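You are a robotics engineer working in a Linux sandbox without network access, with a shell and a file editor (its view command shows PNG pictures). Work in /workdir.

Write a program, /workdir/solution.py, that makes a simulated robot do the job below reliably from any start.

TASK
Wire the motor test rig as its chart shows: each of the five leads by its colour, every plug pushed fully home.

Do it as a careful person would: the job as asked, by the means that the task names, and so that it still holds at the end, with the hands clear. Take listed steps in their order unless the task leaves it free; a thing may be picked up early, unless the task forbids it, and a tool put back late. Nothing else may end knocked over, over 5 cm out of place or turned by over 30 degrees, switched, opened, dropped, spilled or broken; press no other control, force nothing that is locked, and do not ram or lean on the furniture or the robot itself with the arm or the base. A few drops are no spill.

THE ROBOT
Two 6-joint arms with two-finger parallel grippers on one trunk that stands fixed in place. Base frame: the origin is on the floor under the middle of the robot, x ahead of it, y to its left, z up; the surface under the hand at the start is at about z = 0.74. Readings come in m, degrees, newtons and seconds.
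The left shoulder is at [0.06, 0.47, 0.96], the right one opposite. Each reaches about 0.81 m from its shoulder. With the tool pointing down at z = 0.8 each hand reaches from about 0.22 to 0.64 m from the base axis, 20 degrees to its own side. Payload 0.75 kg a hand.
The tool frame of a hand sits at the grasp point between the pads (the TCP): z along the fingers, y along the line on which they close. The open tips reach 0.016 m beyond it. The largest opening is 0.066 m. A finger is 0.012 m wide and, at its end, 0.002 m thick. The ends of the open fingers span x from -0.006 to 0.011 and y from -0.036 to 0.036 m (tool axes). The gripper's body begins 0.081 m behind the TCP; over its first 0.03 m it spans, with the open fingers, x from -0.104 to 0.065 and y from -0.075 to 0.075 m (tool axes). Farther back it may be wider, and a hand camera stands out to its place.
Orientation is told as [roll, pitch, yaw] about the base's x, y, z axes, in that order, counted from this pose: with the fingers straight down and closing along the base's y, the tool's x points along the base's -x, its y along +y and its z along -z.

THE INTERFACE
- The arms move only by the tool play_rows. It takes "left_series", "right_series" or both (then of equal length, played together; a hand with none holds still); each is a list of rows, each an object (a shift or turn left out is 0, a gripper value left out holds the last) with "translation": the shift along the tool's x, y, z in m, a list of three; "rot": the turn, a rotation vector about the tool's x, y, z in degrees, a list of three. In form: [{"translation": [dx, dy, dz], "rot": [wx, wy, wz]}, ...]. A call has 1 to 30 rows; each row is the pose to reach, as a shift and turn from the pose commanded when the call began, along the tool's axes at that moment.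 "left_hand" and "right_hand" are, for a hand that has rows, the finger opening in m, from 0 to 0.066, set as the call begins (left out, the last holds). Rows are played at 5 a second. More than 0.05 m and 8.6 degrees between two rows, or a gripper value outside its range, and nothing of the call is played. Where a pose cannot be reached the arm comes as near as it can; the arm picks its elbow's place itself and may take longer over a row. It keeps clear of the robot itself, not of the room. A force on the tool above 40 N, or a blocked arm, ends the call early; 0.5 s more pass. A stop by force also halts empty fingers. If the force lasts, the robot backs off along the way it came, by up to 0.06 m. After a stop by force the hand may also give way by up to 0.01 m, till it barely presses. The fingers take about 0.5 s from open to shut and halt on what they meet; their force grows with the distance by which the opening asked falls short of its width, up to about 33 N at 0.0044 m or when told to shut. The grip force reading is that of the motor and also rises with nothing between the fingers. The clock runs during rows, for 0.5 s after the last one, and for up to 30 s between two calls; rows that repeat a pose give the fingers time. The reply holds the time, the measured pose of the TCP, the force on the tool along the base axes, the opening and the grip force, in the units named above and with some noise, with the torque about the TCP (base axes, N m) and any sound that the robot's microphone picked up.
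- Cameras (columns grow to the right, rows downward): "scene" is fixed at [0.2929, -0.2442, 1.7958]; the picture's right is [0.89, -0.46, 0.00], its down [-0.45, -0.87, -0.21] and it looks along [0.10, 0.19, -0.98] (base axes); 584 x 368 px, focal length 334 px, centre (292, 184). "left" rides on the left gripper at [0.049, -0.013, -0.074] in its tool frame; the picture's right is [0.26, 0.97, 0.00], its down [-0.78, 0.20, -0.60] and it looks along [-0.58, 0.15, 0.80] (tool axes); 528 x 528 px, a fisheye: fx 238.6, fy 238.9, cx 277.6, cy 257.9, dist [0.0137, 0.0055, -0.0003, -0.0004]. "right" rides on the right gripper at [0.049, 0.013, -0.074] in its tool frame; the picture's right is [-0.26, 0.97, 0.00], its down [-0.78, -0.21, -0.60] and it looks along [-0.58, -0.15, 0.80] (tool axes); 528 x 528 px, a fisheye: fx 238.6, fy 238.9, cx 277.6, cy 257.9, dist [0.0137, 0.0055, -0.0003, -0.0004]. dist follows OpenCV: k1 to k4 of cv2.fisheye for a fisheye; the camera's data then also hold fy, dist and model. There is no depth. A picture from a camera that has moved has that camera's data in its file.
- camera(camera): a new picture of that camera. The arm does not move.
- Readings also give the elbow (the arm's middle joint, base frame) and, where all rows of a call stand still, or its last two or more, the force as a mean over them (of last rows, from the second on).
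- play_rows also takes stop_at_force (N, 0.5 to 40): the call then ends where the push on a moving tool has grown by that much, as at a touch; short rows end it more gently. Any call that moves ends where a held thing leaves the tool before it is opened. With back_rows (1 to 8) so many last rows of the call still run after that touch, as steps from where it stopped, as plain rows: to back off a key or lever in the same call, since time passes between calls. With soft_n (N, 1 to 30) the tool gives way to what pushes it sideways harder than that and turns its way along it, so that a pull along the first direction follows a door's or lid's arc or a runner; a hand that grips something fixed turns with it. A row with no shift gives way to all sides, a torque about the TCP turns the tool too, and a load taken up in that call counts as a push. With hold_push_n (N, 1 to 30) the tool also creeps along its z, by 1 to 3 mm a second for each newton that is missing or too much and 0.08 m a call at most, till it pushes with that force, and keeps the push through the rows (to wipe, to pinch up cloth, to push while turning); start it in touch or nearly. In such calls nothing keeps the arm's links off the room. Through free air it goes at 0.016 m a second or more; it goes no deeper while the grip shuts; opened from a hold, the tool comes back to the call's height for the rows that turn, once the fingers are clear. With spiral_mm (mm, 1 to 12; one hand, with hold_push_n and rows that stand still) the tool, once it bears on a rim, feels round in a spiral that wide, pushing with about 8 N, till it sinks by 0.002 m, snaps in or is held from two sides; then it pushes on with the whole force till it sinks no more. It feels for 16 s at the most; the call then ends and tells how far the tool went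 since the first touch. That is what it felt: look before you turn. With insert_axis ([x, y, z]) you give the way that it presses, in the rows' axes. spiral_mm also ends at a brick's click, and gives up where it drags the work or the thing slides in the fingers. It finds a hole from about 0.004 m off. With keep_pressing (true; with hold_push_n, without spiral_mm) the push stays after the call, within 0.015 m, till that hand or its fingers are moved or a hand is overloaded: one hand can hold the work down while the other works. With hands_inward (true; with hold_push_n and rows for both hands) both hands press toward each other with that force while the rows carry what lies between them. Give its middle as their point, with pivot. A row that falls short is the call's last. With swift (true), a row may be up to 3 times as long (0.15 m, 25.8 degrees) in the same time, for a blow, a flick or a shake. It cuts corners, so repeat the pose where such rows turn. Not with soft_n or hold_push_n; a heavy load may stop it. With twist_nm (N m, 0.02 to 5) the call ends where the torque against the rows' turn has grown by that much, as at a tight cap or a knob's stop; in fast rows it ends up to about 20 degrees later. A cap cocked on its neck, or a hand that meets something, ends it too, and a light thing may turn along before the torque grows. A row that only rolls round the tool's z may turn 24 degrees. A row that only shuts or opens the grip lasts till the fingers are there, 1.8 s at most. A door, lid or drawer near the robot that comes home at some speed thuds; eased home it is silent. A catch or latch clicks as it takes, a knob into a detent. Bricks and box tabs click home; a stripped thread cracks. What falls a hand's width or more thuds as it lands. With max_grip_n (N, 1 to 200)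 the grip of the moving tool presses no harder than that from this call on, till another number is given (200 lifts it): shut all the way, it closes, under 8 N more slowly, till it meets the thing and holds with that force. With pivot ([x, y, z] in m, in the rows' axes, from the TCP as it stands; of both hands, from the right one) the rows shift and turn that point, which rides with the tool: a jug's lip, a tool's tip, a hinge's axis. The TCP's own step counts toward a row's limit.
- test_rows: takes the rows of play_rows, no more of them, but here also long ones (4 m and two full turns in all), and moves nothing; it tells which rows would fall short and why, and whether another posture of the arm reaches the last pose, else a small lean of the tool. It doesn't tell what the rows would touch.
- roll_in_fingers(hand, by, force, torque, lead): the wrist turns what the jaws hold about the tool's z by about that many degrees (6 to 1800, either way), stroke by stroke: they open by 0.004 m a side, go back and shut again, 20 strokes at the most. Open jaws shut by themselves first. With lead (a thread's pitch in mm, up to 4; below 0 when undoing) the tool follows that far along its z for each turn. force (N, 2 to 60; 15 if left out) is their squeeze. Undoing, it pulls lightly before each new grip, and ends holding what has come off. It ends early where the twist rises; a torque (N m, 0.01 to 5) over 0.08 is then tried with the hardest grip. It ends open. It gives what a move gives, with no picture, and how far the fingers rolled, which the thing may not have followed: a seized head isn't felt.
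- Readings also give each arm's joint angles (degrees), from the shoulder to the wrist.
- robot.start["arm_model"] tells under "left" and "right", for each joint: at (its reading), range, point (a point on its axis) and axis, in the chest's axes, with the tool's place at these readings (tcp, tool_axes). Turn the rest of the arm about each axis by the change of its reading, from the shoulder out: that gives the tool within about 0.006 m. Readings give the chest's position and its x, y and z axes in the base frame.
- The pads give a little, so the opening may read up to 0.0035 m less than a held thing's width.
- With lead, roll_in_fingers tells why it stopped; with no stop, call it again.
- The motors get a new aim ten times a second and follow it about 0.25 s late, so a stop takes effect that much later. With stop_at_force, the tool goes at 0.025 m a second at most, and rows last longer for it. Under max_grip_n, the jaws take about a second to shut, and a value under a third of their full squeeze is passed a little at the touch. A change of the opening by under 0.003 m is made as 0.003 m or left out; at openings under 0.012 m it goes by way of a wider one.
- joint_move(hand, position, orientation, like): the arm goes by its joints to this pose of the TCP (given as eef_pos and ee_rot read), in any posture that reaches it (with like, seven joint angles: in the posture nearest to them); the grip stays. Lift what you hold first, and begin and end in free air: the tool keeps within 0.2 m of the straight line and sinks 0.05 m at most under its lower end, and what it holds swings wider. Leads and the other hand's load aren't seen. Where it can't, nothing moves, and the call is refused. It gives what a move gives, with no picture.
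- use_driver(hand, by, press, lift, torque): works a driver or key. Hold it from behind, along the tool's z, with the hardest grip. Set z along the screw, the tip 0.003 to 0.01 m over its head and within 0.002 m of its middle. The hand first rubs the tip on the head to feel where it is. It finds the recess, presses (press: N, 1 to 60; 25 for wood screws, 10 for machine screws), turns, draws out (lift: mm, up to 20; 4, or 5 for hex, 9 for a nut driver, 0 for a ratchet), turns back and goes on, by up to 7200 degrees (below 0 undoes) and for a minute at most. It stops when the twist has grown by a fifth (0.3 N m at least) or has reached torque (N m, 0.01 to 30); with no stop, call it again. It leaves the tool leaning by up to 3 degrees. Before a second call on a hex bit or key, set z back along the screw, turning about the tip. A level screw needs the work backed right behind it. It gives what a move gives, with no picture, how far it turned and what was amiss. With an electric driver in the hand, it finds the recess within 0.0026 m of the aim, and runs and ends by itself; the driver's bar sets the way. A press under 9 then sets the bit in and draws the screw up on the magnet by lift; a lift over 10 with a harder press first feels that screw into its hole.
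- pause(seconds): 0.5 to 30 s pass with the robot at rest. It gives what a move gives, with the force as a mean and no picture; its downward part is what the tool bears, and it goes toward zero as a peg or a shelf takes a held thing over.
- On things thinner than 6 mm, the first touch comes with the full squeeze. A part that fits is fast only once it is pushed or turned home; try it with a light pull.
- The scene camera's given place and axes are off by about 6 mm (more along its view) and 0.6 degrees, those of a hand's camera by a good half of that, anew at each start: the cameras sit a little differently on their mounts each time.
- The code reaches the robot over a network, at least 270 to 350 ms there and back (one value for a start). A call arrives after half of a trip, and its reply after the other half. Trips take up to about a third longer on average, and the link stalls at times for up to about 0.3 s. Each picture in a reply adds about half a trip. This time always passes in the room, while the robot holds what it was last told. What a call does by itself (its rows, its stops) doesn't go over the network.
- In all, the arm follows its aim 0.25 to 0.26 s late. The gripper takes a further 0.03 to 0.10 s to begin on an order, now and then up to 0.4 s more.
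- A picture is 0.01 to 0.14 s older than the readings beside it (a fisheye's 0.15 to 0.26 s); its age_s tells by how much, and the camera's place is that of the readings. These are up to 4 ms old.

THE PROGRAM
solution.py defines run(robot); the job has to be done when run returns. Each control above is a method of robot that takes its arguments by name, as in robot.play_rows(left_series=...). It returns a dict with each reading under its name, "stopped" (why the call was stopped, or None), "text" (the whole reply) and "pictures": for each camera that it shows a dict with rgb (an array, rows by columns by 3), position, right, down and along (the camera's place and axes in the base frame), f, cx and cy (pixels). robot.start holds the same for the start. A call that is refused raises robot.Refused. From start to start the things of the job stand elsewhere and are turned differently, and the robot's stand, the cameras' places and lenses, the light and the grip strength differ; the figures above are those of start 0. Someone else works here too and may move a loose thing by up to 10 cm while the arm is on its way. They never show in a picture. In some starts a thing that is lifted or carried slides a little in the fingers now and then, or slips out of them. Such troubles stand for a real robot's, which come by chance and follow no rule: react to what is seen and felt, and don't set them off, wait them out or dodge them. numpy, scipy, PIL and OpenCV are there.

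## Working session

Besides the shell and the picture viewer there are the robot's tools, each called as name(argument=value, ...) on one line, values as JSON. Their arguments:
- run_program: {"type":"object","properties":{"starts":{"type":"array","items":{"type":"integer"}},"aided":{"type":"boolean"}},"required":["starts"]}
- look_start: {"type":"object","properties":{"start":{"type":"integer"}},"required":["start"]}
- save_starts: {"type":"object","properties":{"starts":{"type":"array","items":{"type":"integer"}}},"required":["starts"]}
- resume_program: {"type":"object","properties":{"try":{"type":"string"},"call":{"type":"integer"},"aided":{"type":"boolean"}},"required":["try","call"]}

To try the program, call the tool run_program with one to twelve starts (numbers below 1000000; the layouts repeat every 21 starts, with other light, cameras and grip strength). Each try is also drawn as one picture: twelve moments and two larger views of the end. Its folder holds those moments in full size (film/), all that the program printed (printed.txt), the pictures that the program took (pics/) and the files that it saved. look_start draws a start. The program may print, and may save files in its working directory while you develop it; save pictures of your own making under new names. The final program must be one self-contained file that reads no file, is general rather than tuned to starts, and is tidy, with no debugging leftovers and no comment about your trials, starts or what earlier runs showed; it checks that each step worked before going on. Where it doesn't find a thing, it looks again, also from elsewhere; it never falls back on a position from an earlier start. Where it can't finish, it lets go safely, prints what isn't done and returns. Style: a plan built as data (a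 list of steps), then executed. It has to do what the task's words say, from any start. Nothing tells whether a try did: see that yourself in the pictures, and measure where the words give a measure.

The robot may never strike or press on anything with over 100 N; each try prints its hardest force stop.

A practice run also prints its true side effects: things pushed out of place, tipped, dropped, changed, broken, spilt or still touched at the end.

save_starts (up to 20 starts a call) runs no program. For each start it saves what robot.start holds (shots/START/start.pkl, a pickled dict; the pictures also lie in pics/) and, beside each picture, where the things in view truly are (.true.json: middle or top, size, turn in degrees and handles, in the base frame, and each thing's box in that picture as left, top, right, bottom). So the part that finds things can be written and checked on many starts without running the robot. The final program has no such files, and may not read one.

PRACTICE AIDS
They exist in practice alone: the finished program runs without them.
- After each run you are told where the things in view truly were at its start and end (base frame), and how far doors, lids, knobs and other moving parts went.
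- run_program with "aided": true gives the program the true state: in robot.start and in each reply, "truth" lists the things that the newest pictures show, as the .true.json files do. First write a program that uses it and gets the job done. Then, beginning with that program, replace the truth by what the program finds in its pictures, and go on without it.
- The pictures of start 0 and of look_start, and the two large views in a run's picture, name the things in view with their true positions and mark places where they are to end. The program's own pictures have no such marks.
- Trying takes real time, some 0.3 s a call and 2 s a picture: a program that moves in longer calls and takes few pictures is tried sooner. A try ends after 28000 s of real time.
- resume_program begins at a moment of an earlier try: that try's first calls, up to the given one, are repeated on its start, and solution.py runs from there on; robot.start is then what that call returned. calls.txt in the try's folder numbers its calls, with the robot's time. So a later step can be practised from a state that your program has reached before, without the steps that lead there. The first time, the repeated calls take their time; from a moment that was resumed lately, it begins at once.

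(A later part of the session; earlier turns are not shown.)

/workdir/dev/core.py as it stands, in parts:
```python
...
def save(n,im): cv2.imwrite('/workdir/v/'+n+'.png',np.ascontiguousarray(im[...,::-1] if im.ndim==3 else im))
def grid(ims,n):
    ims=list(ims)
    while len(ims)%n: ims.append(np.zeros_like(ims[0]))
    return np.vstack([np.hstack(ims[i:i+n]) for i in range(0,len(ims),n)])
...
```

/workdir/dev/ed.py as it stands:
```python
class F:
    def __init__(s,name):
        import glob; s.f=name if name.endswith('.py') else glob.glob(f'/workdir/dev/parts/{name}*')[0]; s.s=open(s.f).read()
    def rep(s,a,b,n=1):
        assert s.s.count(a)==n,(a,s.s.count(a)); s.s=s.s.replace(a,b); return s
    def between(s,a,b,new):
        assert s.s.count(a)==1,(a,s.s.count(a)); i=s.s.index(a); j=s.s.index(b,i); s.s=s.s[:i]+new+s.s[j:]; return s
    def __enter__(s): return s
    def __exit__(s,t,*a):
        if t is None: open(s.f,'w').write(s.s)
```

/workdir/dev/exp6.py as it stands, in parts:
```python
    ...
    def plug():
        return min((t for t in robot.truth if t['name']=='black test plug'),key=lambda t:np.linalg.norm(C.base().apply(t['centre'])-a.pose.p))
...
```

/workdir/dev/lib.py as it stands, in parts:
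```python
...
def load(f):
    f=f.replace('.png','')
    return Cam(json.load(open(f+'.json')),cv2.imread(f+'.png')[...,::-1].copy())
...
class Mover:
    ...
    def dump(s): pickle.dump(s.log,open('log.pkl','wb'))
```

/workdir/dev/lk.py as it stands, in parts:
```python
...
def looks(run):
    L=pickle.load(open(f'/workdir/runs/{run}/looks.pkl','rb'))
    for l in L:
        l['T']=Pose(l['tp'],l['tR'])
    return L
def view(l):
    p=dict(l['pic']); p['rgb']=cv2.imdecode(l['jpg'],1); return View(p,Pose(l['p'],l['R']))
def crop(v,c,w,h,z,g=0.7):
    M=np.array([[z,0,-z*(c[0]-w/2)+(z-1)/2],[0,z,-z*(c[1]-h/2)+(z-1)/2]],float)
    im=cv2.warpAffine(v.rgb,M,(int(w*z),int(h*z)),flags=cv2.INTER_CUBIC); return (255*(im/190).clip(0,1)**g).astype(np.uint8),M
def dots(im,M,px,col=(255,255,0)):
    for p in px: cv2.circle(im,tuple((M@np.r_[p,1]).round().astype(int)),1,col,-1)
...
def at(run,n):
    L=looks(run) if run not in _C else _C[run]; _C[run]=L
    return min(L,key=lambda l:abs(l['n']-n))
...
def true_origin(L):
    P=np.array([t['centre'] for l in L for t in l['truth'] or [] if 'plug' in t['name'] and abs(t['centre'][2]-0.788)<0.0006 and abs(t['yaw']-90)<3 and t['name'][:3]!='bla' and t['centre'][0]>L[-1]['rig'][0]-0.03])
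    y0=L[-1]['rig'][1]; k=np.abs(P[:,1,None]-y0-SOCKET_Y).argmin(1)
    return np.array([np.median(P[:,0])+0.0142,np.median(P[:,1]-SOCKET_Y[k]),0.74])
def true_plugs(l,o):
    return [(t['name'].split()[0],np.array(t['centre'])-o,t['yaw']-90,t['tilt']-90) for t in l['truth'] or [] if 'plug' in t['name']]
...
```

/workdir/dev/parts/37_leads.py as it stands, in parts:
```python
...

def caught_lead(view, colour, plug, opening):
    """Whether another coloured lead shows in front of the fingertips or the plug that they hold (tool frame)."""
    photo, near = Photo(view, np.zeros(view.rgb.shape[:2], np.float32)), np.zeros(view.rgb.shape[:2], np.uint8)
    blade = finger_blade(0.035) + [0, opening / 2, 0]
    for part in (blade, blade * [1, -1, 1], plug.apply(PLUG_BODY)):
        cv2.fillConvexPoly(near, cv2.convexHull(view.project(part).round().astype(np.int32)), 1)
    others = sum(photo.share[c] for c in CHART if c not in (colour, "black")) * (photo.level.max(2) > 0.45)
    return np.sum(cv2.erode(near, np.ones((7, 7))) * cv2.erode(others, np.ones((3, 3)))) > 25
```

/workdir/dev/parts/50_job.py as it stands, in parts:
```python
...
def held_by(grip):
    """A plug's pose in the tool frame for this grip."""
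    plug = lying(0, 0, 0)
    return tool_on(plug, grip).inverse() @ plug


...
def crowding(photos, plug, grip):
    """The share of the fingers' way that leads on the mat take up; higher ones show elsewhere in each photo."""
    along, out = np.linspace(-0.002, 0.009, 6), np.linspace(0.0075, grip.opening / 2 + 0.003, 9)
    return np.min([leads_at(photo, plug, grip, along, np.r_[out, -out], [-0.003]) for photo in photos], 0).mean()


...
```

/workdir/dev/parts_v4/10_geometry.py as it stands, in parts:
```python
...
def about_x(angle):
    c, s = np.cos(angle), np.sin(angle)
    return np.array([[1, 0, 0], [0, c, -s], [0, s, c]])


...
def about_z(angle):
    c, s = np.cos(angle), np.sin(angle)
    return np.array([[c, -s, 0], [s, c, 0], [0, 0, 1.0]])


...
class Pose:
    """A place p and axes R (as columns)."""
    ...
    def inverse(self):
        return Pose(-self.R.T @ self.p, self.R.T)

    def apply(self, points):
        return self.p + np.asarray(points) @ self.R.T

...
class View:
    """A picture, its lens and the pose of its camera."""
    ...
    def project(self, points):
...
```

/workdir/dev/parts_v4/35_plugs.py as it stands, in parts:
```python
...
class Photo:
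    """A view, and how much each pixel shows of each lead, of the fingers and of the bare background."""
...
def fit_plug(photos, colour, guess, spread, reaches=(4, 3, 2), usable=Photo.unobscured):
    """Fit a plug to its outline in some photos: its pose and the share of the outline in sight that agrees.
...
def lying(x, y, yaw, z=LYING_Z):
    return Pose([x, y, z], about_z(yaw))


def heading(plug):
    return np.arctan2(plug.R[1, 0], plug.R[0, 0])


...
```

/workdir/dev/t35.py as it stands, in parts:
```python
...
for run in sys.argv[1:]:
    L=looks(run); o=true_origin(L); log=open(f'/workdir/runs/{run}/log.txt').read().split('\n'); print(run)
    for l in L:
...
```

```bash
cd /workdir/dev; cat parts/30_calibration.py
```

```text
# ---------------------------------------------------------------- seeing the rig and the fingers

RADIAL = np.array([about_x(k * np.pi / 10)[:, 1] for k in range(20)])


def rig_outline():
    """The rims of the sockets and the borders of the framed face plates."""
    parts = [([SOCKET_X, y, SOCKET_Z] + SOCKET_RADIUS * RADIAL, RADIAL) for y in SOCKET_Y]
    for left, right in FRAMED_PLATES:
        for z, up in zip(PLATE_Z, (1, -1)):
            parts.append((np.linspace([0, left - 0.006, z], [0, right + 0.006, z], 24), np.tile([0, 0, up], (24, 1))))
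        for y, inward in ((left, -1), (right, 1)):
            parts.append((np.linspace([0, y, 0.01], [0, y, 0.064], 9), np.tile([0, inward, 0], (9, 1))))
    points, lighter = (np.vstack(column).astype(float) for column in zip(*parts))
    return Outline(points, np.cross(lighter, [1, 0, 0]), lighter)


RIG_OUTLINE = rig_outline()


def plate_image(view):
    """Light where the grey plates are; sockets of any colour, frames and the mat are darker."""
    return gaussian_filter(view.rgb.min(2).astype(np.float32), 0.6)


def find_discs(view, depth):
    """Dark discs on the upright plane x = depth: their (y, z) on it and their pixels."""
    cell = 0.0015
    z, y = np.meshgrid(SOCKET_Z + np.arange(0.09, -0.09, -cell), np.arange(0.55, -0.55, -cell), indexing="ij")
    pixels = view.project(np.stack([np.full_like(z, depth), y, z], -1))
    image = np.log(sample(plate_image(view), pixels) + 8)

    def mean_over(mask):
        return cv2.filter2D(image, -1, (mask / mask.sum()).astype(np.float32))

    score = np.zeros_like(image)
    for radius in (0.0088, 0.0107, 0.013):
        half = int(1.45 * radius / cell) + 1
        dy, dx = np.mgrid[-half:half + 1, -half:half + 1]
        distance, angle = np.hypot(dx, dy) * cell / radius, np.arctan2(dy, dx)
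        disc, ring = (distance > 0.3) & (distance < 0.85), (distance > 1.1) & (distance < 1.45)
        whole = mean_over(disc)
        sectors = [np.cos(angle - k * np.pi / 4) > 0.92 for k in range(8)]
        steps = [mean_over(ring & s) - np.maximum(mean_over(disc & s), whole) for s in sectors]
        score = np.maximum(score, np.min(steps, 0))
    score = cv2.GaussianBlur(score, (0, 0), 1)
    peaks = (score == cv2.dilate(score, np.ones((13, 13)))) & (score > 0.2)
    return np.stack([y[peaks], z[peaks]], 1), pixels[peaks]


def match_sockets(view, depth, window):
    """Ways to lay the row's pattern over the discs: a score and {socket: pixel} for each."""
    places, pixels = find_discs(view, depth)
    rgb = cv2.blur(view.rgb, (5, 5)).astype(float)[pixels[:, 1].astype(int), pixels[:, 0].astype(int)]
    red = rgb[:, 0] > 1.5 * rgb[:, 1] + 5
    rows = []
    for a, b in np.argwhere(places[:, None, 0] - places[None, :, 0] > 0.03):
        span = places[b] - places[a]
        if abs(span[1]) > 0.15 * abs(span[0]) + 0.002:
            continue
        scale = span[0] / (SOCKET_Y[None] - SOCKET_Y[:, None] + 1e-9)
        for i, j in np.argwhere((scale > 0.82) & (scale < 1.22) & (abs(places[a, 0] - SOCKET_Y) < window)[:, None]):
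            row = places[a] + span * ((SOCKET_Y - SOCKET_Y[i]) / (SOCKET_Y[j] - SOCKET_Y[i]))[:, None]
            gaps = np.linalg.norm(row[:, None] - places[None], axis=2)
            nearest, fit = gaps.argmin(1), np.clip(1 - (gaps.min(1) / 0.008) ** 2, 0, 1)
            score = fit @ np.where(red[nearest], np.where(np.arange(13) == RED_SOCKET, 3, -2), 1)
            rows.append((score, {k: pixels[nearest[k]] for k in np.flatnonzero(fit)}))
    return rows


def distinct_rows(rows):
    """The best few rows, without those that mostly repeat a better one."""
    kept = []
    for score, row in sorted(rows, key=lambda row: -row[0])[:200]:
        repeats = (np.mean([k in other and np.linalg.norm(row[k] - other[k]) < 6 for k in row]) for other in kept)
        if score > 2.3 and max(repeats, default=0) < 0.7:
            kept.append(row)
    return kept[:10]


def shows_red_socket(view):
    pixels = view.project([SOCKET_X, SOCKET_Y[RED_SOCKET], SOCKET_Z] + 0.7 * SOCKET_RADIUS * RADIAL)
    red, green, _ = sample(view.rgb, pixels[None])[0].T.astype(float)
    return np.mean(red > 1.4 * green + 5) > 0.4


def locate_by_rig(view, tool, covariance):
    """Refine a hand's pose from its picture of the rig: the pose and the picture's information, or None."""
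    mount, prior, image = tool.inverse() @ view.pose, np.linalg.inv(covariance), plate_image(view)
    doubt = np.sqrt(np.trace(covariance[:3, :3]))

    def moved(step):
        return view.at(tool.nudged(step) @ mount)

    def by_sockets(row):
        centres, step = np.array([[SOCKET_X, SOCKET_Y[k], SOCKET_Z] for k in row]), np.zeros(6)
        for scale in (30, 6, 1.5):
            step = robust_fit(lambda x: (moved(x).project(centres) - list(row.values())).ravel(), step, 0, prior, scale)[0]
        return step

    def by_edges(step, reaches):
        """How many edge points agree in the end, less those that don't, then the step and its information."""
        def misses(x):
            return ((moved(x).project(RIG_OUTLINE.points[found]) - pixels[found]) * normals[found]).sum(1)

        for reach in reaches:
            found, pixels, normals = find_edges(moved(step), image, RIG_OUTLINE, reach)
            step, information, left_over = robust_fit(misses, step, 0, prior, 0.2 * reach)
        support = np.sum(np.where(np.abs(left_over) < 0.7, 1, -1))
        return support, robust_fit(misses, step, step, 0.02 * prior, 0.4, rounds=3)[0], information

    if doubt > 0.004:
        depths = (-0.04, 0, 0.04) if doubt > 0.03 else (0,)
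        rows = distinct_rows([row for depth in depths for row in match_sockets(view, depth, 0.02 + 3 * doubt)])
        fits = sorted((by_edges(by_sockets(row), (4, 4, 3, 2, 2)) for row in rows), key=lambda fit: -fit[0])
    else:
        fits = [by_edges(np.zeros(6), (3, 2, 2))]
    if not fits or fits[0][0] < 20:
        return None
    support, step, information = fits[0]
    rivalled = any(other[0] > 0.8 * support and np.linalg.norm(other[1][:3] - step[:3]) > 0.01 for other in fits[1:])
    if rivalled or (doubt > 0.05 and not shows_red_socket(moved(step))):
        return None
    return tool.nudged(step), 0.4 * information


# The edges round a fingertip in the tool frame: start, end, the way out of the finger, points to try.
FINGER_EDGES = (((0.0096, 0.0016, 0.016), (0.0158, 0.0145, -0.014), (1, 0.5, 0), 16),
                ((0.0096, 0, 0.016), (-0.0007, 0, 0.016), (0, -1, 0.3), 6),
                ((-0.0007, 0, 0.016), (-0.0036, 0, -0.014), (-0.3, -1, 0), 16))


def finger_outline(opening):
    parts = []
    for mirror in np.array([[1, -1, 1], [1, 1, 1]]):
        for start, end, lighter, count in FINGER_EDGES:
            along = np.subtract(end, start)
            points = start + along * np.linspace(0.15, 0.85, count)[:, None] + [0, opening / 2, 0]
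            parts.append([v * mirror for v in (points, np.tile(along, (count, 1)), np.tile(lighter, (count, 1)))])
    return Outline(*(np.vstack(column).astype(float) for column in zip(*parts)))


def fit_mount(views, mount, opening):
    """Where the camera truly sits on its hand, from the outline of the open fingers; None if unclear."""
    image = gaussian_filter(np.max([v.rgb[..., 1] for v in views], 0).astype(np.float32), 0.6)
    flattened = np.maximum(image, 0.3 * np.median(image[100:250, 150:400]))
    outline, prior = finger_outline(opening), np.diag(np.r_[[0.005] * 3, [0.003] * 3] ** -2.0)

    def moved(step):
        return views[0].at(mount.nudged(step))

    def contrast(step, width=0.0014):
        light, dark = (moved(step).project(outline.points + s * width * unit(outline.lighter)) for s in (1, -1))
        return np.log(sample(flattened, light[None]) / sample(flattened, dark[None])).clip(-0.4, 0.4).mean()

    def refined(step):
        for reach in (6, 4, 2):
            found, pixels, normals = find_edges(moved(step), image, outline, reach)
            step = robust_fit(lambda x: ((moved(x).project(outline.points) - pixels) * normals).sum(1)[found],
                              step, 0, prior, 0.2 * reach)[0]
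        return step

    grid = np.mgrid[-0.012:0.0121:0.002, -0.012:0.0121:0.002, -0.015:0.0151:0.003].reshape(3, -1).T
    likely = sorted((np.r_[mount.R @ shift, 0, 0, 0] for shift in grid), key=contrast)[-8:]
    best = max(map(refined, likely), key=contrast)
    return mount.nudged(best) if contrast(best) > 0.32 else None


class Calibration:
    """Turns joint readings into true tool poses in the rig's frame, and learns from each sight of the rig.

    Unknowns: the rig's place and heading; for each arm its joint offsets, the joints' give under
    the arm's weight, and a small shift and turn of the tool.
    """
    RIG_GUESS = np.array([0.53, 0.0, 0.74, 0.0])
    SPREAD = np.r_[0.04, 0.08, 0.004, 0.02,
                   np.tile(np.r_[0.012, 0.015, 0.02, 0.035, 0.035, 0.035, 0, 0.0015, 0.002, 0.012, 0.006, 0.004,
                                 [0.0025] * 3, [0.008] * 3], 2)] + 1e-9
    USUAL_LOAD = np.array([0, 5.5, 2.9, 0, 0, 0])
    UNMODELLED = np.diag(np.r_[[0.0006] * 3, [0.003] * 3] ** 2)

    def __init__(self):
        self.values = np.zeros(len(self.SPREAD))
        self.covariance = np.diag(self.SPREAD ** 2)
        self.sightings = []
        self.local = dict.fromkeys(HANDS)

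    @staticmethod
    def block(hand):
        return slice(4, 22) if hand == "left" else slice(22, 40)

    def base(self):
        """The robot's base frame, as seen from the rig."""
        place = self.RIG_GUESS + self.values[:4]
        return Pose(place[:3], about_z(place[3])).inverse()

    def modelled(self, hand, q):
        own, load = self.values[self.block(hand)], gravity_load(hand, q) - self.USUAL_LOAD
        return self.base() @ forward(hand, q + own[:6] + own[6:12] * load) @ Pose(own[12:15], turn(own[15:18]))

    def sensitivity(self, hand, q):
        pose, both = self.modelled(hand, q), np.kron(np.eye(2), self.base().R)
        joints = both @ jacobian(hand, q)
        result = np.zeros((6, len(self.values)))
        result[:3, :3] = -self.base().R
        result[:, 3] = -np.r_[-pose.p[1], pose.p[0], 0, 0, 0, 1]
        result[:, self.block(hand)] = np.hstack([joints, joints * (gravity_load(hand, q) - self.USUAL_LOAD),
                                                 np.kron(np.eye(2), pose.R)])
        return result

    def pose(self, hand, q):
        pose = self.modelled(hand, q)
        if self.local[hand] is None:
            return pose
        seen_at, correction = self.local[hand]
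        return pose.nudged(correction * np.exp(-np.sum((q - seen_at) ** 2) / 0.5))

    def joints(self, hand, pose):
        """The readings at which the tool truly stands at this pose."""
        aim = pose
        for _ in range(3):
            q = inverse(hand, self.base().inverse() @ aim)
            aim = aim.nudged(self.pose(hand, q).step_to(pose).clip(-0.1, 0.1))
        return inverse(hand, self.base().inverse() @ aim)

    def doubt(self, hand, q):
        sensitivity = self.sensitivity(hand, q)
        return sensitivity @ self.covariance @ sensitivity.T + 2 * self.UNMODELLED

    def learn(self, hand, q, pose, information):
        weight = np.linalg.solve(np.eye(6) + information @ self.UNMODELLED, information)
        self.sightings.append((hand, q, pose, weight))
        for _ in range(3 if len(self.sightings) < 8 else 1):
            total, pull = np.diag(self.SPREAD ** -2.0), -self.values / self.SPREAD ** 2
            for seen_hand, seen_q, seen_pose, seen_weight in self.sightings:
                miss = self.modelled(seen_hand, seen_q).step_to(seen_pose)
                sensitivity = self.sensitivity(seen_hand, seen_q)
                trust = 1 if seen_pose is pose else 1 / (1 + miss @ seen_weight @ miss / 30)
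                total = total + trust * sensitivity.T @ seen_weight @ sensitivity
                pull = pull + trust * sensitivity.T @ seen_weight @ miss
            self.covariance = np.linalg.inv(total)
            self.values = self.values + self.covariance @ pull
        self.local[hand] = q, self.UNMODELLED @ weight @ self.modelled(hand, q).step_to(pose)
```

```bash
cd /workdir/dev; cat t39.py; cat lk.py; cat core.py | head -30; cat brief.sh b2.sh sh.py; ls ../runs | tail -15; ls ../runs/013_start*/caught*.png
```

```text
from lk import *
import glob
out=[]
for run in sorted(glob.glob('/workdir/runs/01[12]_*')):
    run=run.split('/')[-1]
    for l in looks(run):
        if 'held' not in l: continue
        v=view(l); v=v.at(l['T'].inverse()@v.pose); out.append((float(caught_lead(v,l['colour'],Pose(*l['anchor']),l['opening'])),run,l['n'],l['colour']))
print(len(out)); print([(round(a),b[-7:],c,d) for a,b,c,d in sorted(out)[::-1][:14]])
from core import *
def looks(run):
    L=pickle.load(open(f'/workdir/runs/{run}/looks.pkl','rb'))
    for l in L:
        l['T']=Pose(l['tp'],l['tR'])
    return L
def view(l):
    p=dict(l['pic']); p['rgb']=cv2.imdecode(l['jpg'],1); return View(p,Pose(l['p'],l['R']))
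def crop(v,c,w,h,z,g=0.7):
    M=np.array([[z,0,-z*(c[0]-w/2)+(z-1)/2],[0,z,-z*(c[1]-h/2)+(z-1)/2]],float)
    im=cv2.warpAffine(v.rgb,M,(int(w*z),int(h*z)),flags=cv2.INTER_CUBIC); return (255*(im/190).clip(0,1)**g).astype(np.uint8),M
def dots(im,M,px,col=(255,255,0)):
    for p in px: cv2.circle(im,tuple((M@np.r_[p,1]).round().astype(int)),1,col,-1)
def heldpic(l,z=3):
    v=view(l); im,M=crop(v,v.project(l['T'].apply([0.008,0,0.012]))+[0,-5],80,110,z)
    if 'held' in l:
        P=l['T']@Pose(*l['held']); dots(im,M,v.project(P.apply(np.vstack([plug_outline(v,P).points[::3],[PIN_TIP,0,0]]))))
    cv2.putText(im,str(l['n']),(5,20),0,0.6,(255,255,0),2); return im
def true_plug(l,origin):
    P=l['T']@Pose(*l['anchor'])
    t=min((t for t in l['truth'] if t['name']==l['colour']+' test plug'),key=lambda t:np.linalg.norm(np.array(t['centre'])-origin-P.p))
    return np.array(t['centre'])-origin,t['yaw']-90,t['tilt']-90
def at(run,n):
    L=looks(run) if run not in _C else _C[run]; _C[run]=L
    return min(L,key=lambda l:abs(l['n']-n))
_C={}
def origin(l): return l['rig'][:3]
def truths(l):
    B=Pose(l['rig'][:3],about_z(l['rig'][3])).inverse()
    return [(t['name'].split()[0],B.apply(t['centre']),t['yaw']-90,t['tilt']-90) for t in l['truth'] or [] if 'plug' in t['name']]
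def zoom(l,p,w=130,z=2.4):
    v=view(l); im,M=crop(v,v.project(np.array(p)/1000),w,w,z); cv2.putText(im,str(l['n']),(5,20),0,0.6,(255,255,0),2); return im
def true_origin(L):
    P=np.array([t['centre'] for l in L for t in l['truth'] or [] if 'plug' in t['name'] and abs(t['centre'][2]-0.788)<0.0006 and abs(t['yaw']-90)<3 and t['name'][:3]!='bla' and t['centre'][0]>L[-1]['rig'][0]-0.03])
    y0=L[-1]['rig'][1]; k=np.abs(P[:,1,None]-y0-SOCKET_Y).argmin(1)
    return np.array([np.median(P[:,0])+0.0142,np.median(P[:,1]-SOCKET_Y[k]),0.74])
def true_plugs(l,o):
    return [(t['name'].split()[0],np.array(t['centre'])-o,t['yaw']-90,t['tilt']-90) for t in l['truth'] or [] if 'plug' in t['name']]
def photo(l,tool=False):
    v=view(l); vt=v.at(l['T'].inverse()@v.pose); return Photo(vt if tool else v,finger_mask(vt,l['opening']))
import glob as _g
for _f in sorted(_g.glob('/workdir/dev/parts/*.py')): exec(compile(open(_f).read(),_f,'exec'))
import pickle, json, time, sys
np.set_printoptions(precision=4,suppress=True,linewidth=180)
def save(n,im): cv2.imwrite('/workdir/v/'+n+'.png',np.ascontiguousarray(im[...,::-1] if im.ndim==3 else im))
def grid(ims,n):
    ims=list(ims)
    while len(ims)%n: ims.append(np.zeros_like(ims[0]))
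    return np.vstack([np.hstack(ims[i:i+n]) for i in range(0,len(ims),n)])
def loadpic(f):
    f=f.replace('.png',''); d=json.load(open(f+'.json')); d['rgb']=cv2.imread(f+'.png')[...,::-1].copy(); return d
#!/bin/bash
# brief log
grep -E "PLUG_IN|TUG|trace|CAUGHT|ORDER|UNCONF|entry|moved|close None|pinch| pick |probe|RECOVER|SEARCH|RESEAT|lay_down|!!|held|insert |mount" /workdir/runs/$1/log.txt | sed -E 's/^ *([0-9]+) +[0-9]+ +/\1 /; s/ +/ /g; s/ p-?[0-9.]+ r-?[0-9]+ tilt/ t/; s/\[.heard: snap.\]/SNAP/; s/ (left|right) (red|black|yellow|blue|purple)$//' | sed -E "s, \[-2\. 26\. 1\.5\],,; s, y-?0 p(-?[0-9.]+) r-?0 tip, p\1,; s,^([0-9]+) held \[[^]]*\],held,; s,^[0-9]+ (probe|pinch|moved|entry|!! SNAP),\1,; s, sw 0,,; s, y -?[0-9.]+ roll, r," | cut -c1-110 | awk '/PLUG_IN|RECOVER/{printf "\n%s",$0;next}{printf " | %s",$0}'; echo
#!/bin/bash
# b2.sh run from to : condensed log between call numbers
awk -v a=$2 -v b=$3 '$1>=a && $1<=b' /workdir/runs/$1/log.txt | grep -E "PLUG_IN|TUG|trace|CAUGHT|UNCONF|moved$|close None|pinch| pick |probe|RECOVER|SEARCH|RESEAT|lay_down|!!|insert |grip 0 ${4:+|$4}" | sed -E 's/^ *([0-9]+) +[0-9]+ +/\1 /; s/ +/ /g; s/\[ /[/g; s/ p-?[0-9.]+ r-?[0-9]+ tilt/ t/; s/\[.heard: snap.\]/SNAP/; s/ (left|right) (red|black|yellow|blue|purple)$//; s/([0-9])\.[0-9]*/\1/g; s/ p-?[01] r-?[0-9]+//; s/ \[-2 26 1\]//; s/ sw 0//; s/^[0-9]+ (probe|pinch|moved|entry|!! SNAP|insert)/\1/; s/^[0-9]+ grip 0 0 .*/g/; s/ y -?[0-9]+ roll/ r/; s/ sure 0//' | grep -v '^g$' | cut -c1-90 | awk '/PLUG_IN|RECOVER/{printf "\n%s",$0;next}{printf " | %s",$0}'; echo
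from lk import *
# usage: sh.py run n1 n2 ... : whole pictures, upright
run=sys.argv[1]; ims=[]
for n in map(int,sys.argv[2:]):
    l=at(run,n); im=(255*(view(l).rgb/200).clip(0,1)**0.7).astype(np.uint8)[::-1,::-1][168:,24:504].copy(); cv2.putText(im,str(l['n']),(5,20),0,0.7,(255,255,0),2); ims.append(im)
save('a',grid(ims,3 if len(ims)>4 else 2))
012_start8
012_start9
013_start0
013_start1
013_start12
013_start15
013_start16
013_start17
013_start18
013_start19
013_start2
013_start20
013_start3
013_start4
014_start0
../runs/013_start0/caught384.png
../runs/013_start1/caught113.png
../runs/013_start1/caught371.png
../runs/013_start12/caught297.png
../runs/013_start12/caught351.png
../runs/013_start12/caught98.png
../runs/013_start15/caught228.png
../runs/013_start15/caught266.png
../runs/013_start15/caught306.png
../runs/013_start16/caught296.png
../runs/013_start17/caught256.png
../runs/013_start17/caught294.png
../runs/013_start19/caught230.png
../runs/013_start2/caught332.png
../runs/013_start2/caught373.png
../runs/013_start20/caught202.png
../runs/013_start20/caught239.png
../runs/013_start20/caught427.png
../runs/013_start3/caught226.png
../runs/013_start3/caught330.png
```

```bash
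cd /workdir/dev; cat > t42.py <<'EOF'
from lk import *
import glob,re
items=[]
for f in sorted(glob.glob('/workdir/runs/013_start*/caught*.png')):
    run=f.split('/')[-2]; n=int(re.findall(r'caught(\d+)',f)[0])
    L=looks(run); l=max((l for l in L if l['n']<n and 'plug' in l),key=lambda l:l['n'])
    log=open(f'/workdir/runs/{run}/log.txt').read().split('\n')
    pk=[x for x in log if ' pick ' in x and int(x.split()[0])<=n][-1].split()
    hand,colour=pk[3],pk[4]; tilt=float(pk[pk.index('tilt')+1])
    v=view(l); mount=l['T'].inverse()@v.pose
    p=dict(l['pic']); p['rgb']=cv2.imread(f)[...,::-1].copy()
    held=held_by(Grip(np.radians(tilt)))
    items.append((run,n,hand,colour,p,mount.p,mount.R,held.p,held.R))
pickle.dump(items,open('caught.pkl','wb'))
ims=[]
for run,n,hand,colour,p,mp,mR,hp,hR in items:
    v=View(p,Pose(mp,mR)); im,M=crop(v,v.project([0.008,0,0.012])+[0,10],150,170,1.7)
    cv2.putText(im,f'{run[9:]}/{n} {colour}',(5,20),0,0.6,(255,255,0),2); ims.append(im)
save('a',grid(ims,5))
EOF
python t42.py
```

```text
(no output)
```

View /workdir/v/a.png

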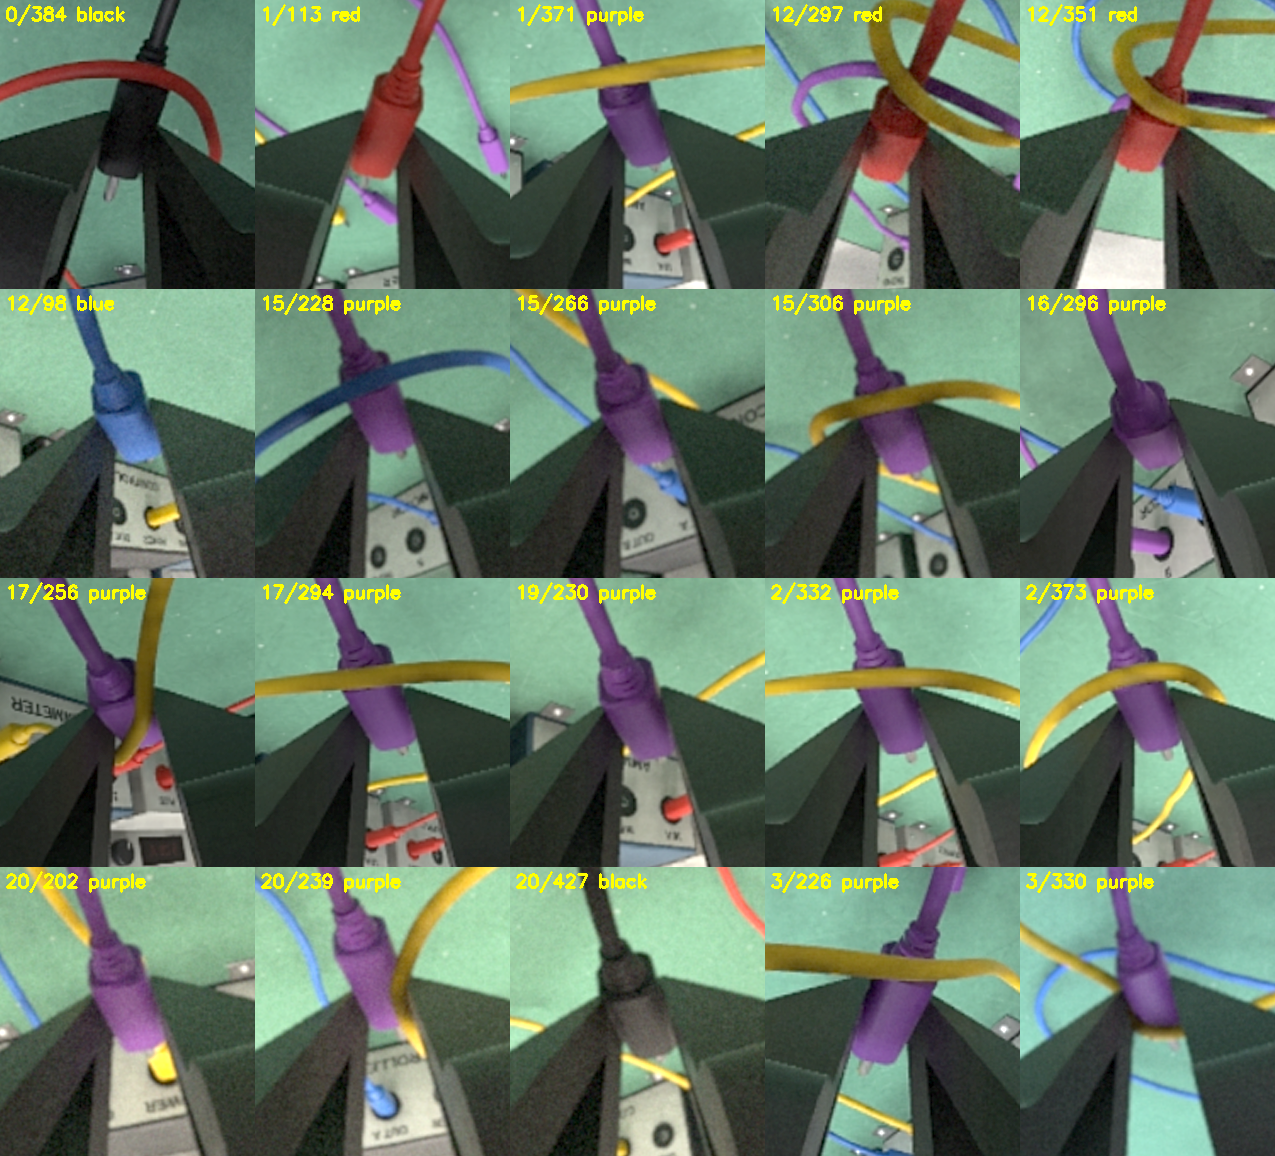

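```bash
cd /workdir/dev; cp -r parts parts_v5; cat > e60.py <<'EOF'
from ed import F
with F('37') as f:
    i=f.s.index('def caught_lead')
    f.s=f.s[:i]+'''def caught_lead(view, colour, plug):
    """Whether another coloured lead runs between the fingers, along the plug that they hold (tool frame)."""
    photo = Photo(view, np.zeros(view.rgb.shape[:2], np.float32))
    across = np.linspace(-0.009, 0.009, 19)
    lines = view.project(plug.apply([[[x, y, LYING_Z] for y in across] for x in (0.003, -0.011)])).round().astype(int)
    for other in set(CHART) - {colour, "black"}:
        patch = np.uint8(photo.share[other] * (photo.level.max(2) > 0.4) > 0.5)
        pieces = cv2.connectedComponents(cv2.erode(patch, np.ones((3, 3))))[1]
        if np.any(np.intersect1d(*pieces[lines[..., 1], lines[..., 0]])):
            return True
    return False
'''
EOF
python e60.py; cat > t43.py <<'EOF'
from lk import *
import glob
ims=[]
for run,n,hand,colour,p,mp,mR,hp,hR in pickle.load(open('caught.pkl','rb')):
    v=View(p,Pose(mp,mR)); P=Pose(hp,hR); r=caught_lead(v,colour,P)
    print(run[9:],n,r,end=' | ')
    im,M=crop(v,v.project([0.008,0,0.012])+[0,10],100,110,2.5)
    dots(im,M,v.project(P.apply([[x,y,0.006] for x in (0.003,-0.011) for y in np.linspace(-0.009,0.009,19)])))
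    if n in (256,239,351,330,202): ims.append(im)
save('a',grid(ims,5))
c=0;out=[]
for run in sorted(glob.glob('/workdir/runs/01[23]_*')):
    run=run.split('/')[-1]
    for l in looks(run):
        if 'held' not in l: continue
        v=view(l); v=v.at(l['T'].inverse()@v.pose); c+=1
        if caught_lead(v,l['colour'],Pose(*l['anchor'])): out.append((run,l['n']))
print(c,out)
EOF
python t43.py
```

```text
0 384 False | 1 113 False | 1 371 False | 12 297 False | 12 351 False | 12 98 False | 15 228 False | 15 266 False | 15 306 False | 16 296 False | 17 256 True | 17 294 False | 19 230 False | 2 332 False | 2 373 False | 20 202 False | 20 239 True | 20 427 False | 3 226 False | 3 330 False | 250 [('012_start12', 150), ('012_start12', 164), ('012_start12', 207)]
```

View /workdir/v/a.png

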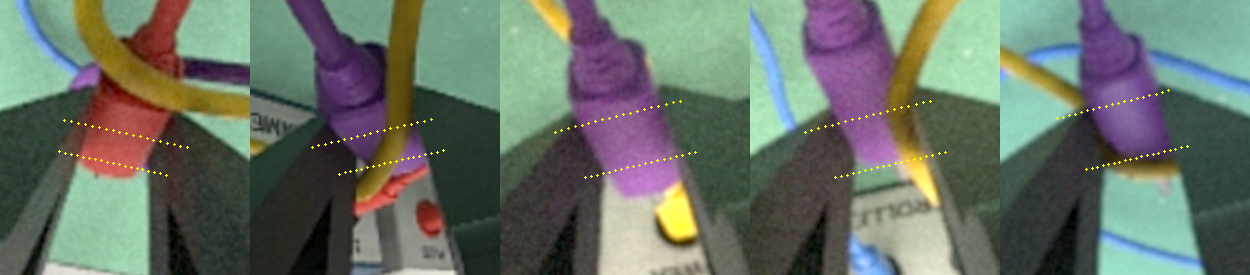

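```bash
cd /workdir/dev; ./b2.sh 013_start3 180 560 | cut -c1-1500; cat ../runs/013_start3/printed.txt | head -20
```

```text
184 PLUG_IN blue [10] | 184 pick right blue [-118 -339 5] y-41 t 30 | pinch True [-116 -339 5] y-50 | insert 10 r 0 | probe True 0 | !! SNAP
211 PLUG_IN purple [9, 11] | 211 pick right purple [-116 -20 5] y-18 t 30 | moved | 214 pick left purple [-93 62 5] y-13 t 20 | moved | 216 pick left purple [-103 31 5] y-76 t 20 | pinch True [-103 30 5] y-77 | 226 CAUGHT | 226 lay_down [-109 53 5] y-77 | 231 TUG purple [-105 50 6 ] y-60 | 244 trace 6 from [-113 66 3] | 254 pick left purple [-80 59 5] y-59 t 20 | pinch True [-80 59 5] y-59 | 264 lay_down [-110 -80 6] y-57 | 270 pick right purple [-111 -79 5] y-65 t 25 sw 12 | pinch True [-112 -77 6] y-65 [1 26 1] | insert 11 r 0 | probe True 0
299 RECOVER Setback("the plug didn't snap home") | 299 RESEAT purple 11
305 PLUG_IN purple [9] | 306 pick left purple [-146 63 6] y-68 t 20 | moved | 308 SEARCH purple 1 | 311 pick right purple [-150 -78 6 ] y-80 t 20 sw 12 | pinch False [-148 -78 6 ] y-81 [-5 26 1] | pinch False [-148 -78 6 ] y-81 [-5 26 5] | 319 pick right purple [-149 -78 5] y-81 t 20 sw 12 | pinch True [-148 -76 5] y-83 | 330 CAUGHT | 330 lay_down [-156 -53 5] y-83 | 335 TUG purple [-151 -57 5] y-85 | 349 trace 6 from [-153 -34 3] | 358 SEARCH purple 1 | 381 pick left purple [-230 51 6 ] y-174 t 20 | pinch False [-231 47 11] y-179 p-9 r-16 | pinch False [-231 47 11] y-179 p-9 r-16 [-2 26 5] | 394 pick left purple [-227 48 16] y-180 t 20 | pinch False [-231 48 13 ] y-180 p-8 r-18 [1 26 1] | pinch False [-231 48 13 ] y-180 p-8 r-18 [1 26 5] | 408 TUG purple [-229 49 17] y-179 p-12 r-8 | 422 trace 6 from [-338 -92 245]
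422 RECOVER Setback("the lead can't be got hold of")
422 PLUG_IN purple [9] | 422 SEARCH purple 1 | 445 pick left purple [-230 52 6 ] y-176 t 20 | pinch False [-232 47 11] y-179 p-8 r-19 [-8 26 1] | pinch False [-232 47 11] y-179 p-8 r-19 [-8 26 5] | 459 pick left purple [-231 48 13] y-178 t 20 | pinch False [-232 47 11 ] y-179 p-5 r-26 | pinch False [-232 47 11 ] y-179 p-5 r-26 [-2 26 5] | 472 TUG purple [-231 47 12] y-179 p-11 r-15 | 486 trace 6 from [-339 -94 244]
486 RECOVER Setback("the lead can't be got hold of")
486 PLUG_IN purple [9] | 486 SEARCH purple 1 | 509 pick left purple [-230 53 6 ] y-177 t 20 | pinch False [-231 50 13] y180 p-7 r-15 [1 26 1] | pinch False [-231 50 13] y180 p-7 r-15 [1 26 5] | 522 pick left purple [-228 50 16] y-180 t 20 | pinch False [-228 52 14] y178 p-5 r-7 [-5 26 1] | pinch False [-228 52 14] y178 p-5 r-7 [-5 26 5] | 536 TUG purple [-225 52 21] y178 p-4 r-3 | 550 trace 6 from [-337 -90 246 ]
550 RECOVER Setback("the lead can't be got hold of")
550 PLUG_IN purple [9] | 550 SEARCH purple 1
wire purple: the plug didn't snap home
wire purple: the lead can't be got hold of
wire purple: the lead can't be got hold of
wire purple: the lead can't be got hold of
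CAPPED
```

```bash
cd /workdir/dev; grep ORDER ../runs/013_start12/log.txt; ./b2.sh 013_start12 20 560 | cut -c1-900; cat ../runs/013_start12/printed.txt | head -20
```

```text
 23    52 ORDER yellow blue purple red black

23 PLUG_IN yellow [5, 7] | 24 pick left yellow [-101 -89 6 ] y-39 t 35 | pinch True [-101 -90 5] y-38 | insert 5 r -0 | probe True 0
53 RECOVER Setback("the plug didn't snap home") | 53 RESEAT yellow 5
59 PLUG_IN yellow [7] | 60 pick right yellow [-155 -160 5] y-39 t 30 | pinch True [-153 -159 5] y-50 | insert 7 r 0 | probe True 0 | !! SNAP
86 PLUG_IN blue [8, 10] | 86 pick right blue [-127 -232 5] y37 t 35 sw 24 | pinch True [-127 -232 5] y38 | 98 CAUGHT | 98 lay_down [-138 -254 5] y38 | 103 TUG blue [-136 -251 5] y37 | 116 trace 6 from [-150 -260 6] sure 1 | 125 pick right blue [-192 -290 6 ] y37 t 30 sw 24 | pinch True [-192 -291 5] y37 | insert 8 r 0 | probe True 0 | !! SNAP
153 PLUG_IN blue [10] | 153 pick right blue [-73 -303 5] y37 t 35 sw 12 | moved | 156 pick right blue [-72 -294 6] y-24 t 30 | pinch True [-72 -294 5] y-26 | insert 10 r 0 | probe True 0 | !! SNAP
184 PLUG_IN purple [9, 11] | 184 pick right purple [-61 35 5] y5 t 30 | pinch True [-60 34 5] y5 | insert 11 r -6 | probe True 0 | !! SNAP
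211 PLUG_IN purple [9] | 211 pick right purple [-70 126 6 ] y1 t 40 sw 24 | moved | 213 pick right purple [-80 114 5] y69 t 30 | pinch True [-80 114 5] y69 | insert 9 r 0 | probe True 0 | !! SNAP
239 PLUG_IN red [2, 3] | 240 pick left red [-84 45 6 ] y-14 t 30 | moved | 242 pick left red [-97 78 6] y-12 t 30 | moved | 244 pick left red [-104 -14 5] y-6 t 30 | pinch True [-104 -13 5] y-4 | insert 3 r -0 | probe True 0
273 RECOVER Setback("the plug didn't snap home") | 273 RESEAT red 3
279 PLUG_IN red [2] | 279 SEARCH red 1 | 287 pick left red [-153 -122 6 ] y-59 t 35 | pinch True [-151 -124 5] y-61 p-4 r-7 [1 26 1] | 297 CAUGHT | 297 lay_down [-163 -103 5] y-61 p-4 r-7 | 302 TUG red [-162 -116 5] y-57 | 315 trace 6 from [-176 -89 21] | 325 SEARCH red 1 | 333 pick left red [-162 -113 6 ] y-64 t 35 | 338 close None from [-160 -116 5] y-67 | 339 pick left red [-160 -116 5] y-67 t 35 | moved | 341 pick left red [-175 -126 6] y-93 t 40 | pinch True [-176 -117 14] y-91 p-9 r3 [1 20 1] | 351 CAUGHT | 351 lay_down [-175 -93 14] y-91 p-9 r3 | 356 TUG red [-175 -108 6] y-86 | 369 trace 6 from [-178 -73 11 ] | 379 SEARCH red 1 | 381 pick left red [-158 -59 6 ] y-75 t 30 | pinch True [-158 -56 12] y-80 p-11 r-20 [-8 26 5] | insert 2 r -0 | probe False 0 | probe False 0 | probe False 1 | probe False -1 | probe False 0 | probe False 2 | probe False -2 | probe True 0
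438 RECOVER Setback("the plug didn't snap home") | 438 RESEAT red 2
444 PLUG_IN black [1, 6] | 444 pick left black [-62 299 5] y-4 t 30 sw 12 | pinch True [-62 299 5] y-5 | insert 1 r -0 | probe True 0 | !! SNAP
471 PLUG_IN black [6] | 471 pick left black [-69 210 6 ] y2 t 35 | pinch True [-69 210 5] y3 | insert 6 r -12 | probe True 0 | !! SNAP
507 RECOVER None
wire yellow: the plug didn't snap home
wire red: the plug didn't snap home
wire red: the plug didn't snap home
All ten plugs are home.
```

```bash
cd /workdir/dev; cat > t44.py <<'EOF'
from lk import *
import glob,re
ims=[]
for d in sorted(glob.glob('/workdir/runs/01[123]_*')):
    run=d.split('/')[-1]; log=open(d+'/log.txt').read().split('\n'); L=None; done=set()
    for i,x in enumerate(log):
        m=re.match(r' *(\d+) +\d+ +grip 0 (0\.\d+)',x)
        if m and 0.0122<=float(m[2])<0.021:
            n=int(m[1]); L=L or looks(run); c=[k for k,l in enumerate(L) if l['n']<=n]; k=c[-1]; l=L[k]
            if 'plug' not in l or k in done: continue
            done.add(k)
            pk=[y for y in log[:i] if ' pick ' in y][-1].split(); colour=pk[4]; sw=float(pk[-1]); tilt=float(pk[pk.index('tilt')+1])
            P=Pose(*l['plug']); g=Grip(np.radians(tilt),np.radians(sw)); ph=[photo(L[k-1]),photo(l)]
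            cr=crowding(ph,P,g)
            v=view(l); im,M=crop(v,v.project(P.p),130,130,1.6); cv2.putText(im,f'{run[:3]}/{run[9:]}/{n}',(5,15),0,0.5,(255,255,0),1); cv2.putText(im,f'{float(m[2])*1000:.1f} {cr:.2f}',(5,35),0,0.6,(255,255,0),2); ims.append(im)
save('a',grid(ims,6)); print(len(ims))
EOF
python t44.py
```

```text
5
```

View /workdir/v/a.png

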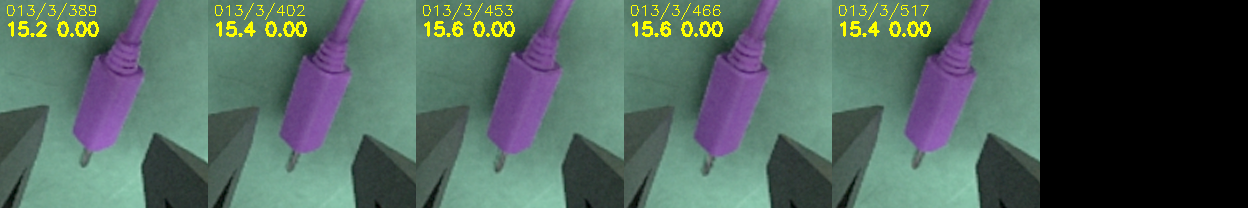

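```bash
cd /workdir/dev; cat > t45.py <<'EOF'
from lk import *
import core
run='013_start3'; L=looks(run); o=true_origin(L)
def body(n):
    angles = np.arange(48) * np.pi / 24
    section = np.stack([np.cos(angles), np.sin(angles)], 1)
    section *= 0.006 / np.linalg.norm(section, n, axis=1, keepdims=True)
    return np.vstack([np.c_[np.full(48, x), section] for x in (BODY_END, -BODY_END)])
for k,l in enumerate(L):
    if 'plug' in l and l['n']>380:
        P=Pose(*l['plug']); ph=[photo(L[k-1]),photo(l)]
        t=min(true_plugs(l,o),key=lambda t:np.linalg.norm(t[1]-P.p)); print(l['n'],'true',t[1]*1000,t[2:], 'est',P.p*1000)
        for n in (3.6,8):
          core.PLUG_BODY[:]=body(n)
          for roll in (0,45):
            g=lying(*P.p[:2],heading(P),0.008)@Pose([0,0,0],about_x(np.radians(roll)))
            p,a=fit_plug(ph,'purple',g,CLOSE_SPREAD); print('   ',n,roll,(p.p*1000).round(1),round(a,2),np.degrees(np.arcsin(p.R[2,1])).round(),np.degrees(np.arcsin(p.R[2,0])).round())
EOF
python t45.py
```

```text
387 true [-238.2   48.     9. ] (-185.0, -5) est [-231.839    47.224    11.9429]
    3.6 0 [-232.5   46.9   10.3] 0.55 -15.0 -11.0
    3.6 45 [-232.7   46.6    9.6] 0.87 48.0 -4.0
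    8 0 [-232.7   46.7    8.9] 0.54 -8.0 -5.0
    8 45 [-233.7   46.1    7.1] 0.63 35.0 1.0
399 true [-238.2   49.     9. ] (-185.0, -5) est [-231.164    48.8345   12.9907]
    3.6 0 [-231.4   48.7   11.5] 0.54 -18.0 -5.0
    3.6 45 [-232.1   48.4   10.9] 0.8 46.0 -7.0
    8 0 [-231.2   48.6   10.4] 0.57 -7.0 -5.0
    8 45 [-233.3   48.     7.9] 0.44 37.0 2.0
451 true [-238.2   49.     9. ] (-184.0, -5) est [-232.618    47.9087   11.6736]
    3.6 0 [-232.2   47.7   10.7] 0.62 -19.0 -5.0
    3.6 45 [-232.9   47.4    9.8] 0.84 44.0 -5.0
    8 0 [-232.4   47.7   10. ] 0.54 -8.0 -3.0
    8 45 [-233.8   47.     7.7] 0.6 34.0 1.0
464 true [-239.2   48.     9. ] (-184.0, -5) est [-232.4738   47.4402   10.9995]
    3.6 0 [-232.8   47.3   10.2] 0.7 -23.0 -4.0
    3.6 45 [-232.7   47.3   10.5] 0.87 47.0 -6.0
    8 0 [-233.2   47.2    8.3] 0.62 -10.0 -1.0
    8 45 [-233.1   47.     9. ] 0.58 31.0 0.0
515 true [-239.2   51.     9. ] (-185.0, -4) est [-231.5608   50.0995   13.0687]
    3.6 0 [-232.8   49.7    9.5] 0.39 -13.0 -4.0
    3.6 45 [-233.5   49.3    9.2] 0.7 46.0 -4.0
    8 0 [-232.2   49.6    9.5] 0.6 -5.0 -4.0
    8 45 [-234.9   48.7    6.2] 0.7 36.0 3.0
527 true [-238.2   53.     9. ] (-186.0, -5) est [-228.7587   52.0059   14.9236]
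    3.6 0 [-229.3   52.6    8.3] 0.32 -4.0 4.0
    3.6 45 [-228.7   51.3   10.9] 0.41 47.0 -4.0
    8 0 [-232.2   51.5    9.6] 0.6 -8.0 -3.0
    8 45 [-228.4   51.    10.5] 0.49 28.0 -4.0
```

```bash
cd /workdir/dev; cat > t46.py <<'EOF'
from lk import *
import glob
rows=[]
for d in sorted(glob.glob('/workdir/runs/01[23]_*')):
    run=d.split('/')[-1]; L=looks(run)
    try: o=true_origin(L)
    except Exception: continue
    for k,l in enumerate(L):
        if 'plug' in l:
            P=Pose(*l['plug']); t=min(true_plugs(l,o),key=lambda t:np.linalg.norm(t[1]-P.p)); ph=[photo(L[k-1]),photo(l)]
            g=Pose(P.p,about_z(heading(P)))
            (p0,a0),(p1,a1)=[fit_plug(ph,t[0],g@Pose([0,0,0],about_x(r)),CLOSE_SPREAD) for r in (0,np.pi/4)]
            rows.append((run,l['n'],t[0],t[1][2]*1000,P.p[2]*1000,a0,a1,p0.p[2]*1000,p1.p[2]*1000,np.degrees(np.arcsin(p1.R[2,1])),np.linalg.norm((p1.p-P.p)[:2])*1000))
print(len(rows))
for r in rows:
    if r[6]>r[5]+0.05: print(r[0],r[1],r[2],' '.join('%.2f'%v for v in r[3:]))
EOF
time python t46.py
```

```text
300
013_start12 346 red 12.00 14.88 0.55 0.78 13.98 11.45 30.92 4.21
013_start3 387 purple 9.00 11.94 0.58 0.83 11.15 9.79 48.12 0.91
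013_start3 399 purple 9.00 12.99 0.68 0.78 12.56 11.27 45.30 0.83
013_start3 451 purple 9.00 11.67 0.63 0.85 11.06 10.26 43.61 0.39
013_start3 464 purple 9.00 11.00 0.78 0.84 10.49 10.60 46.94 0.26
013_start3 515 purple 9.00 13.07 0.55 0.70 11.94 9.96 45.82 1.71
013_start3 527 purple 9.00 14.92 0.54 0.74 12.75 10.74 43.49 3.23
real	0m45.936s
user	0m45.754s
sys	0m0.312s
```

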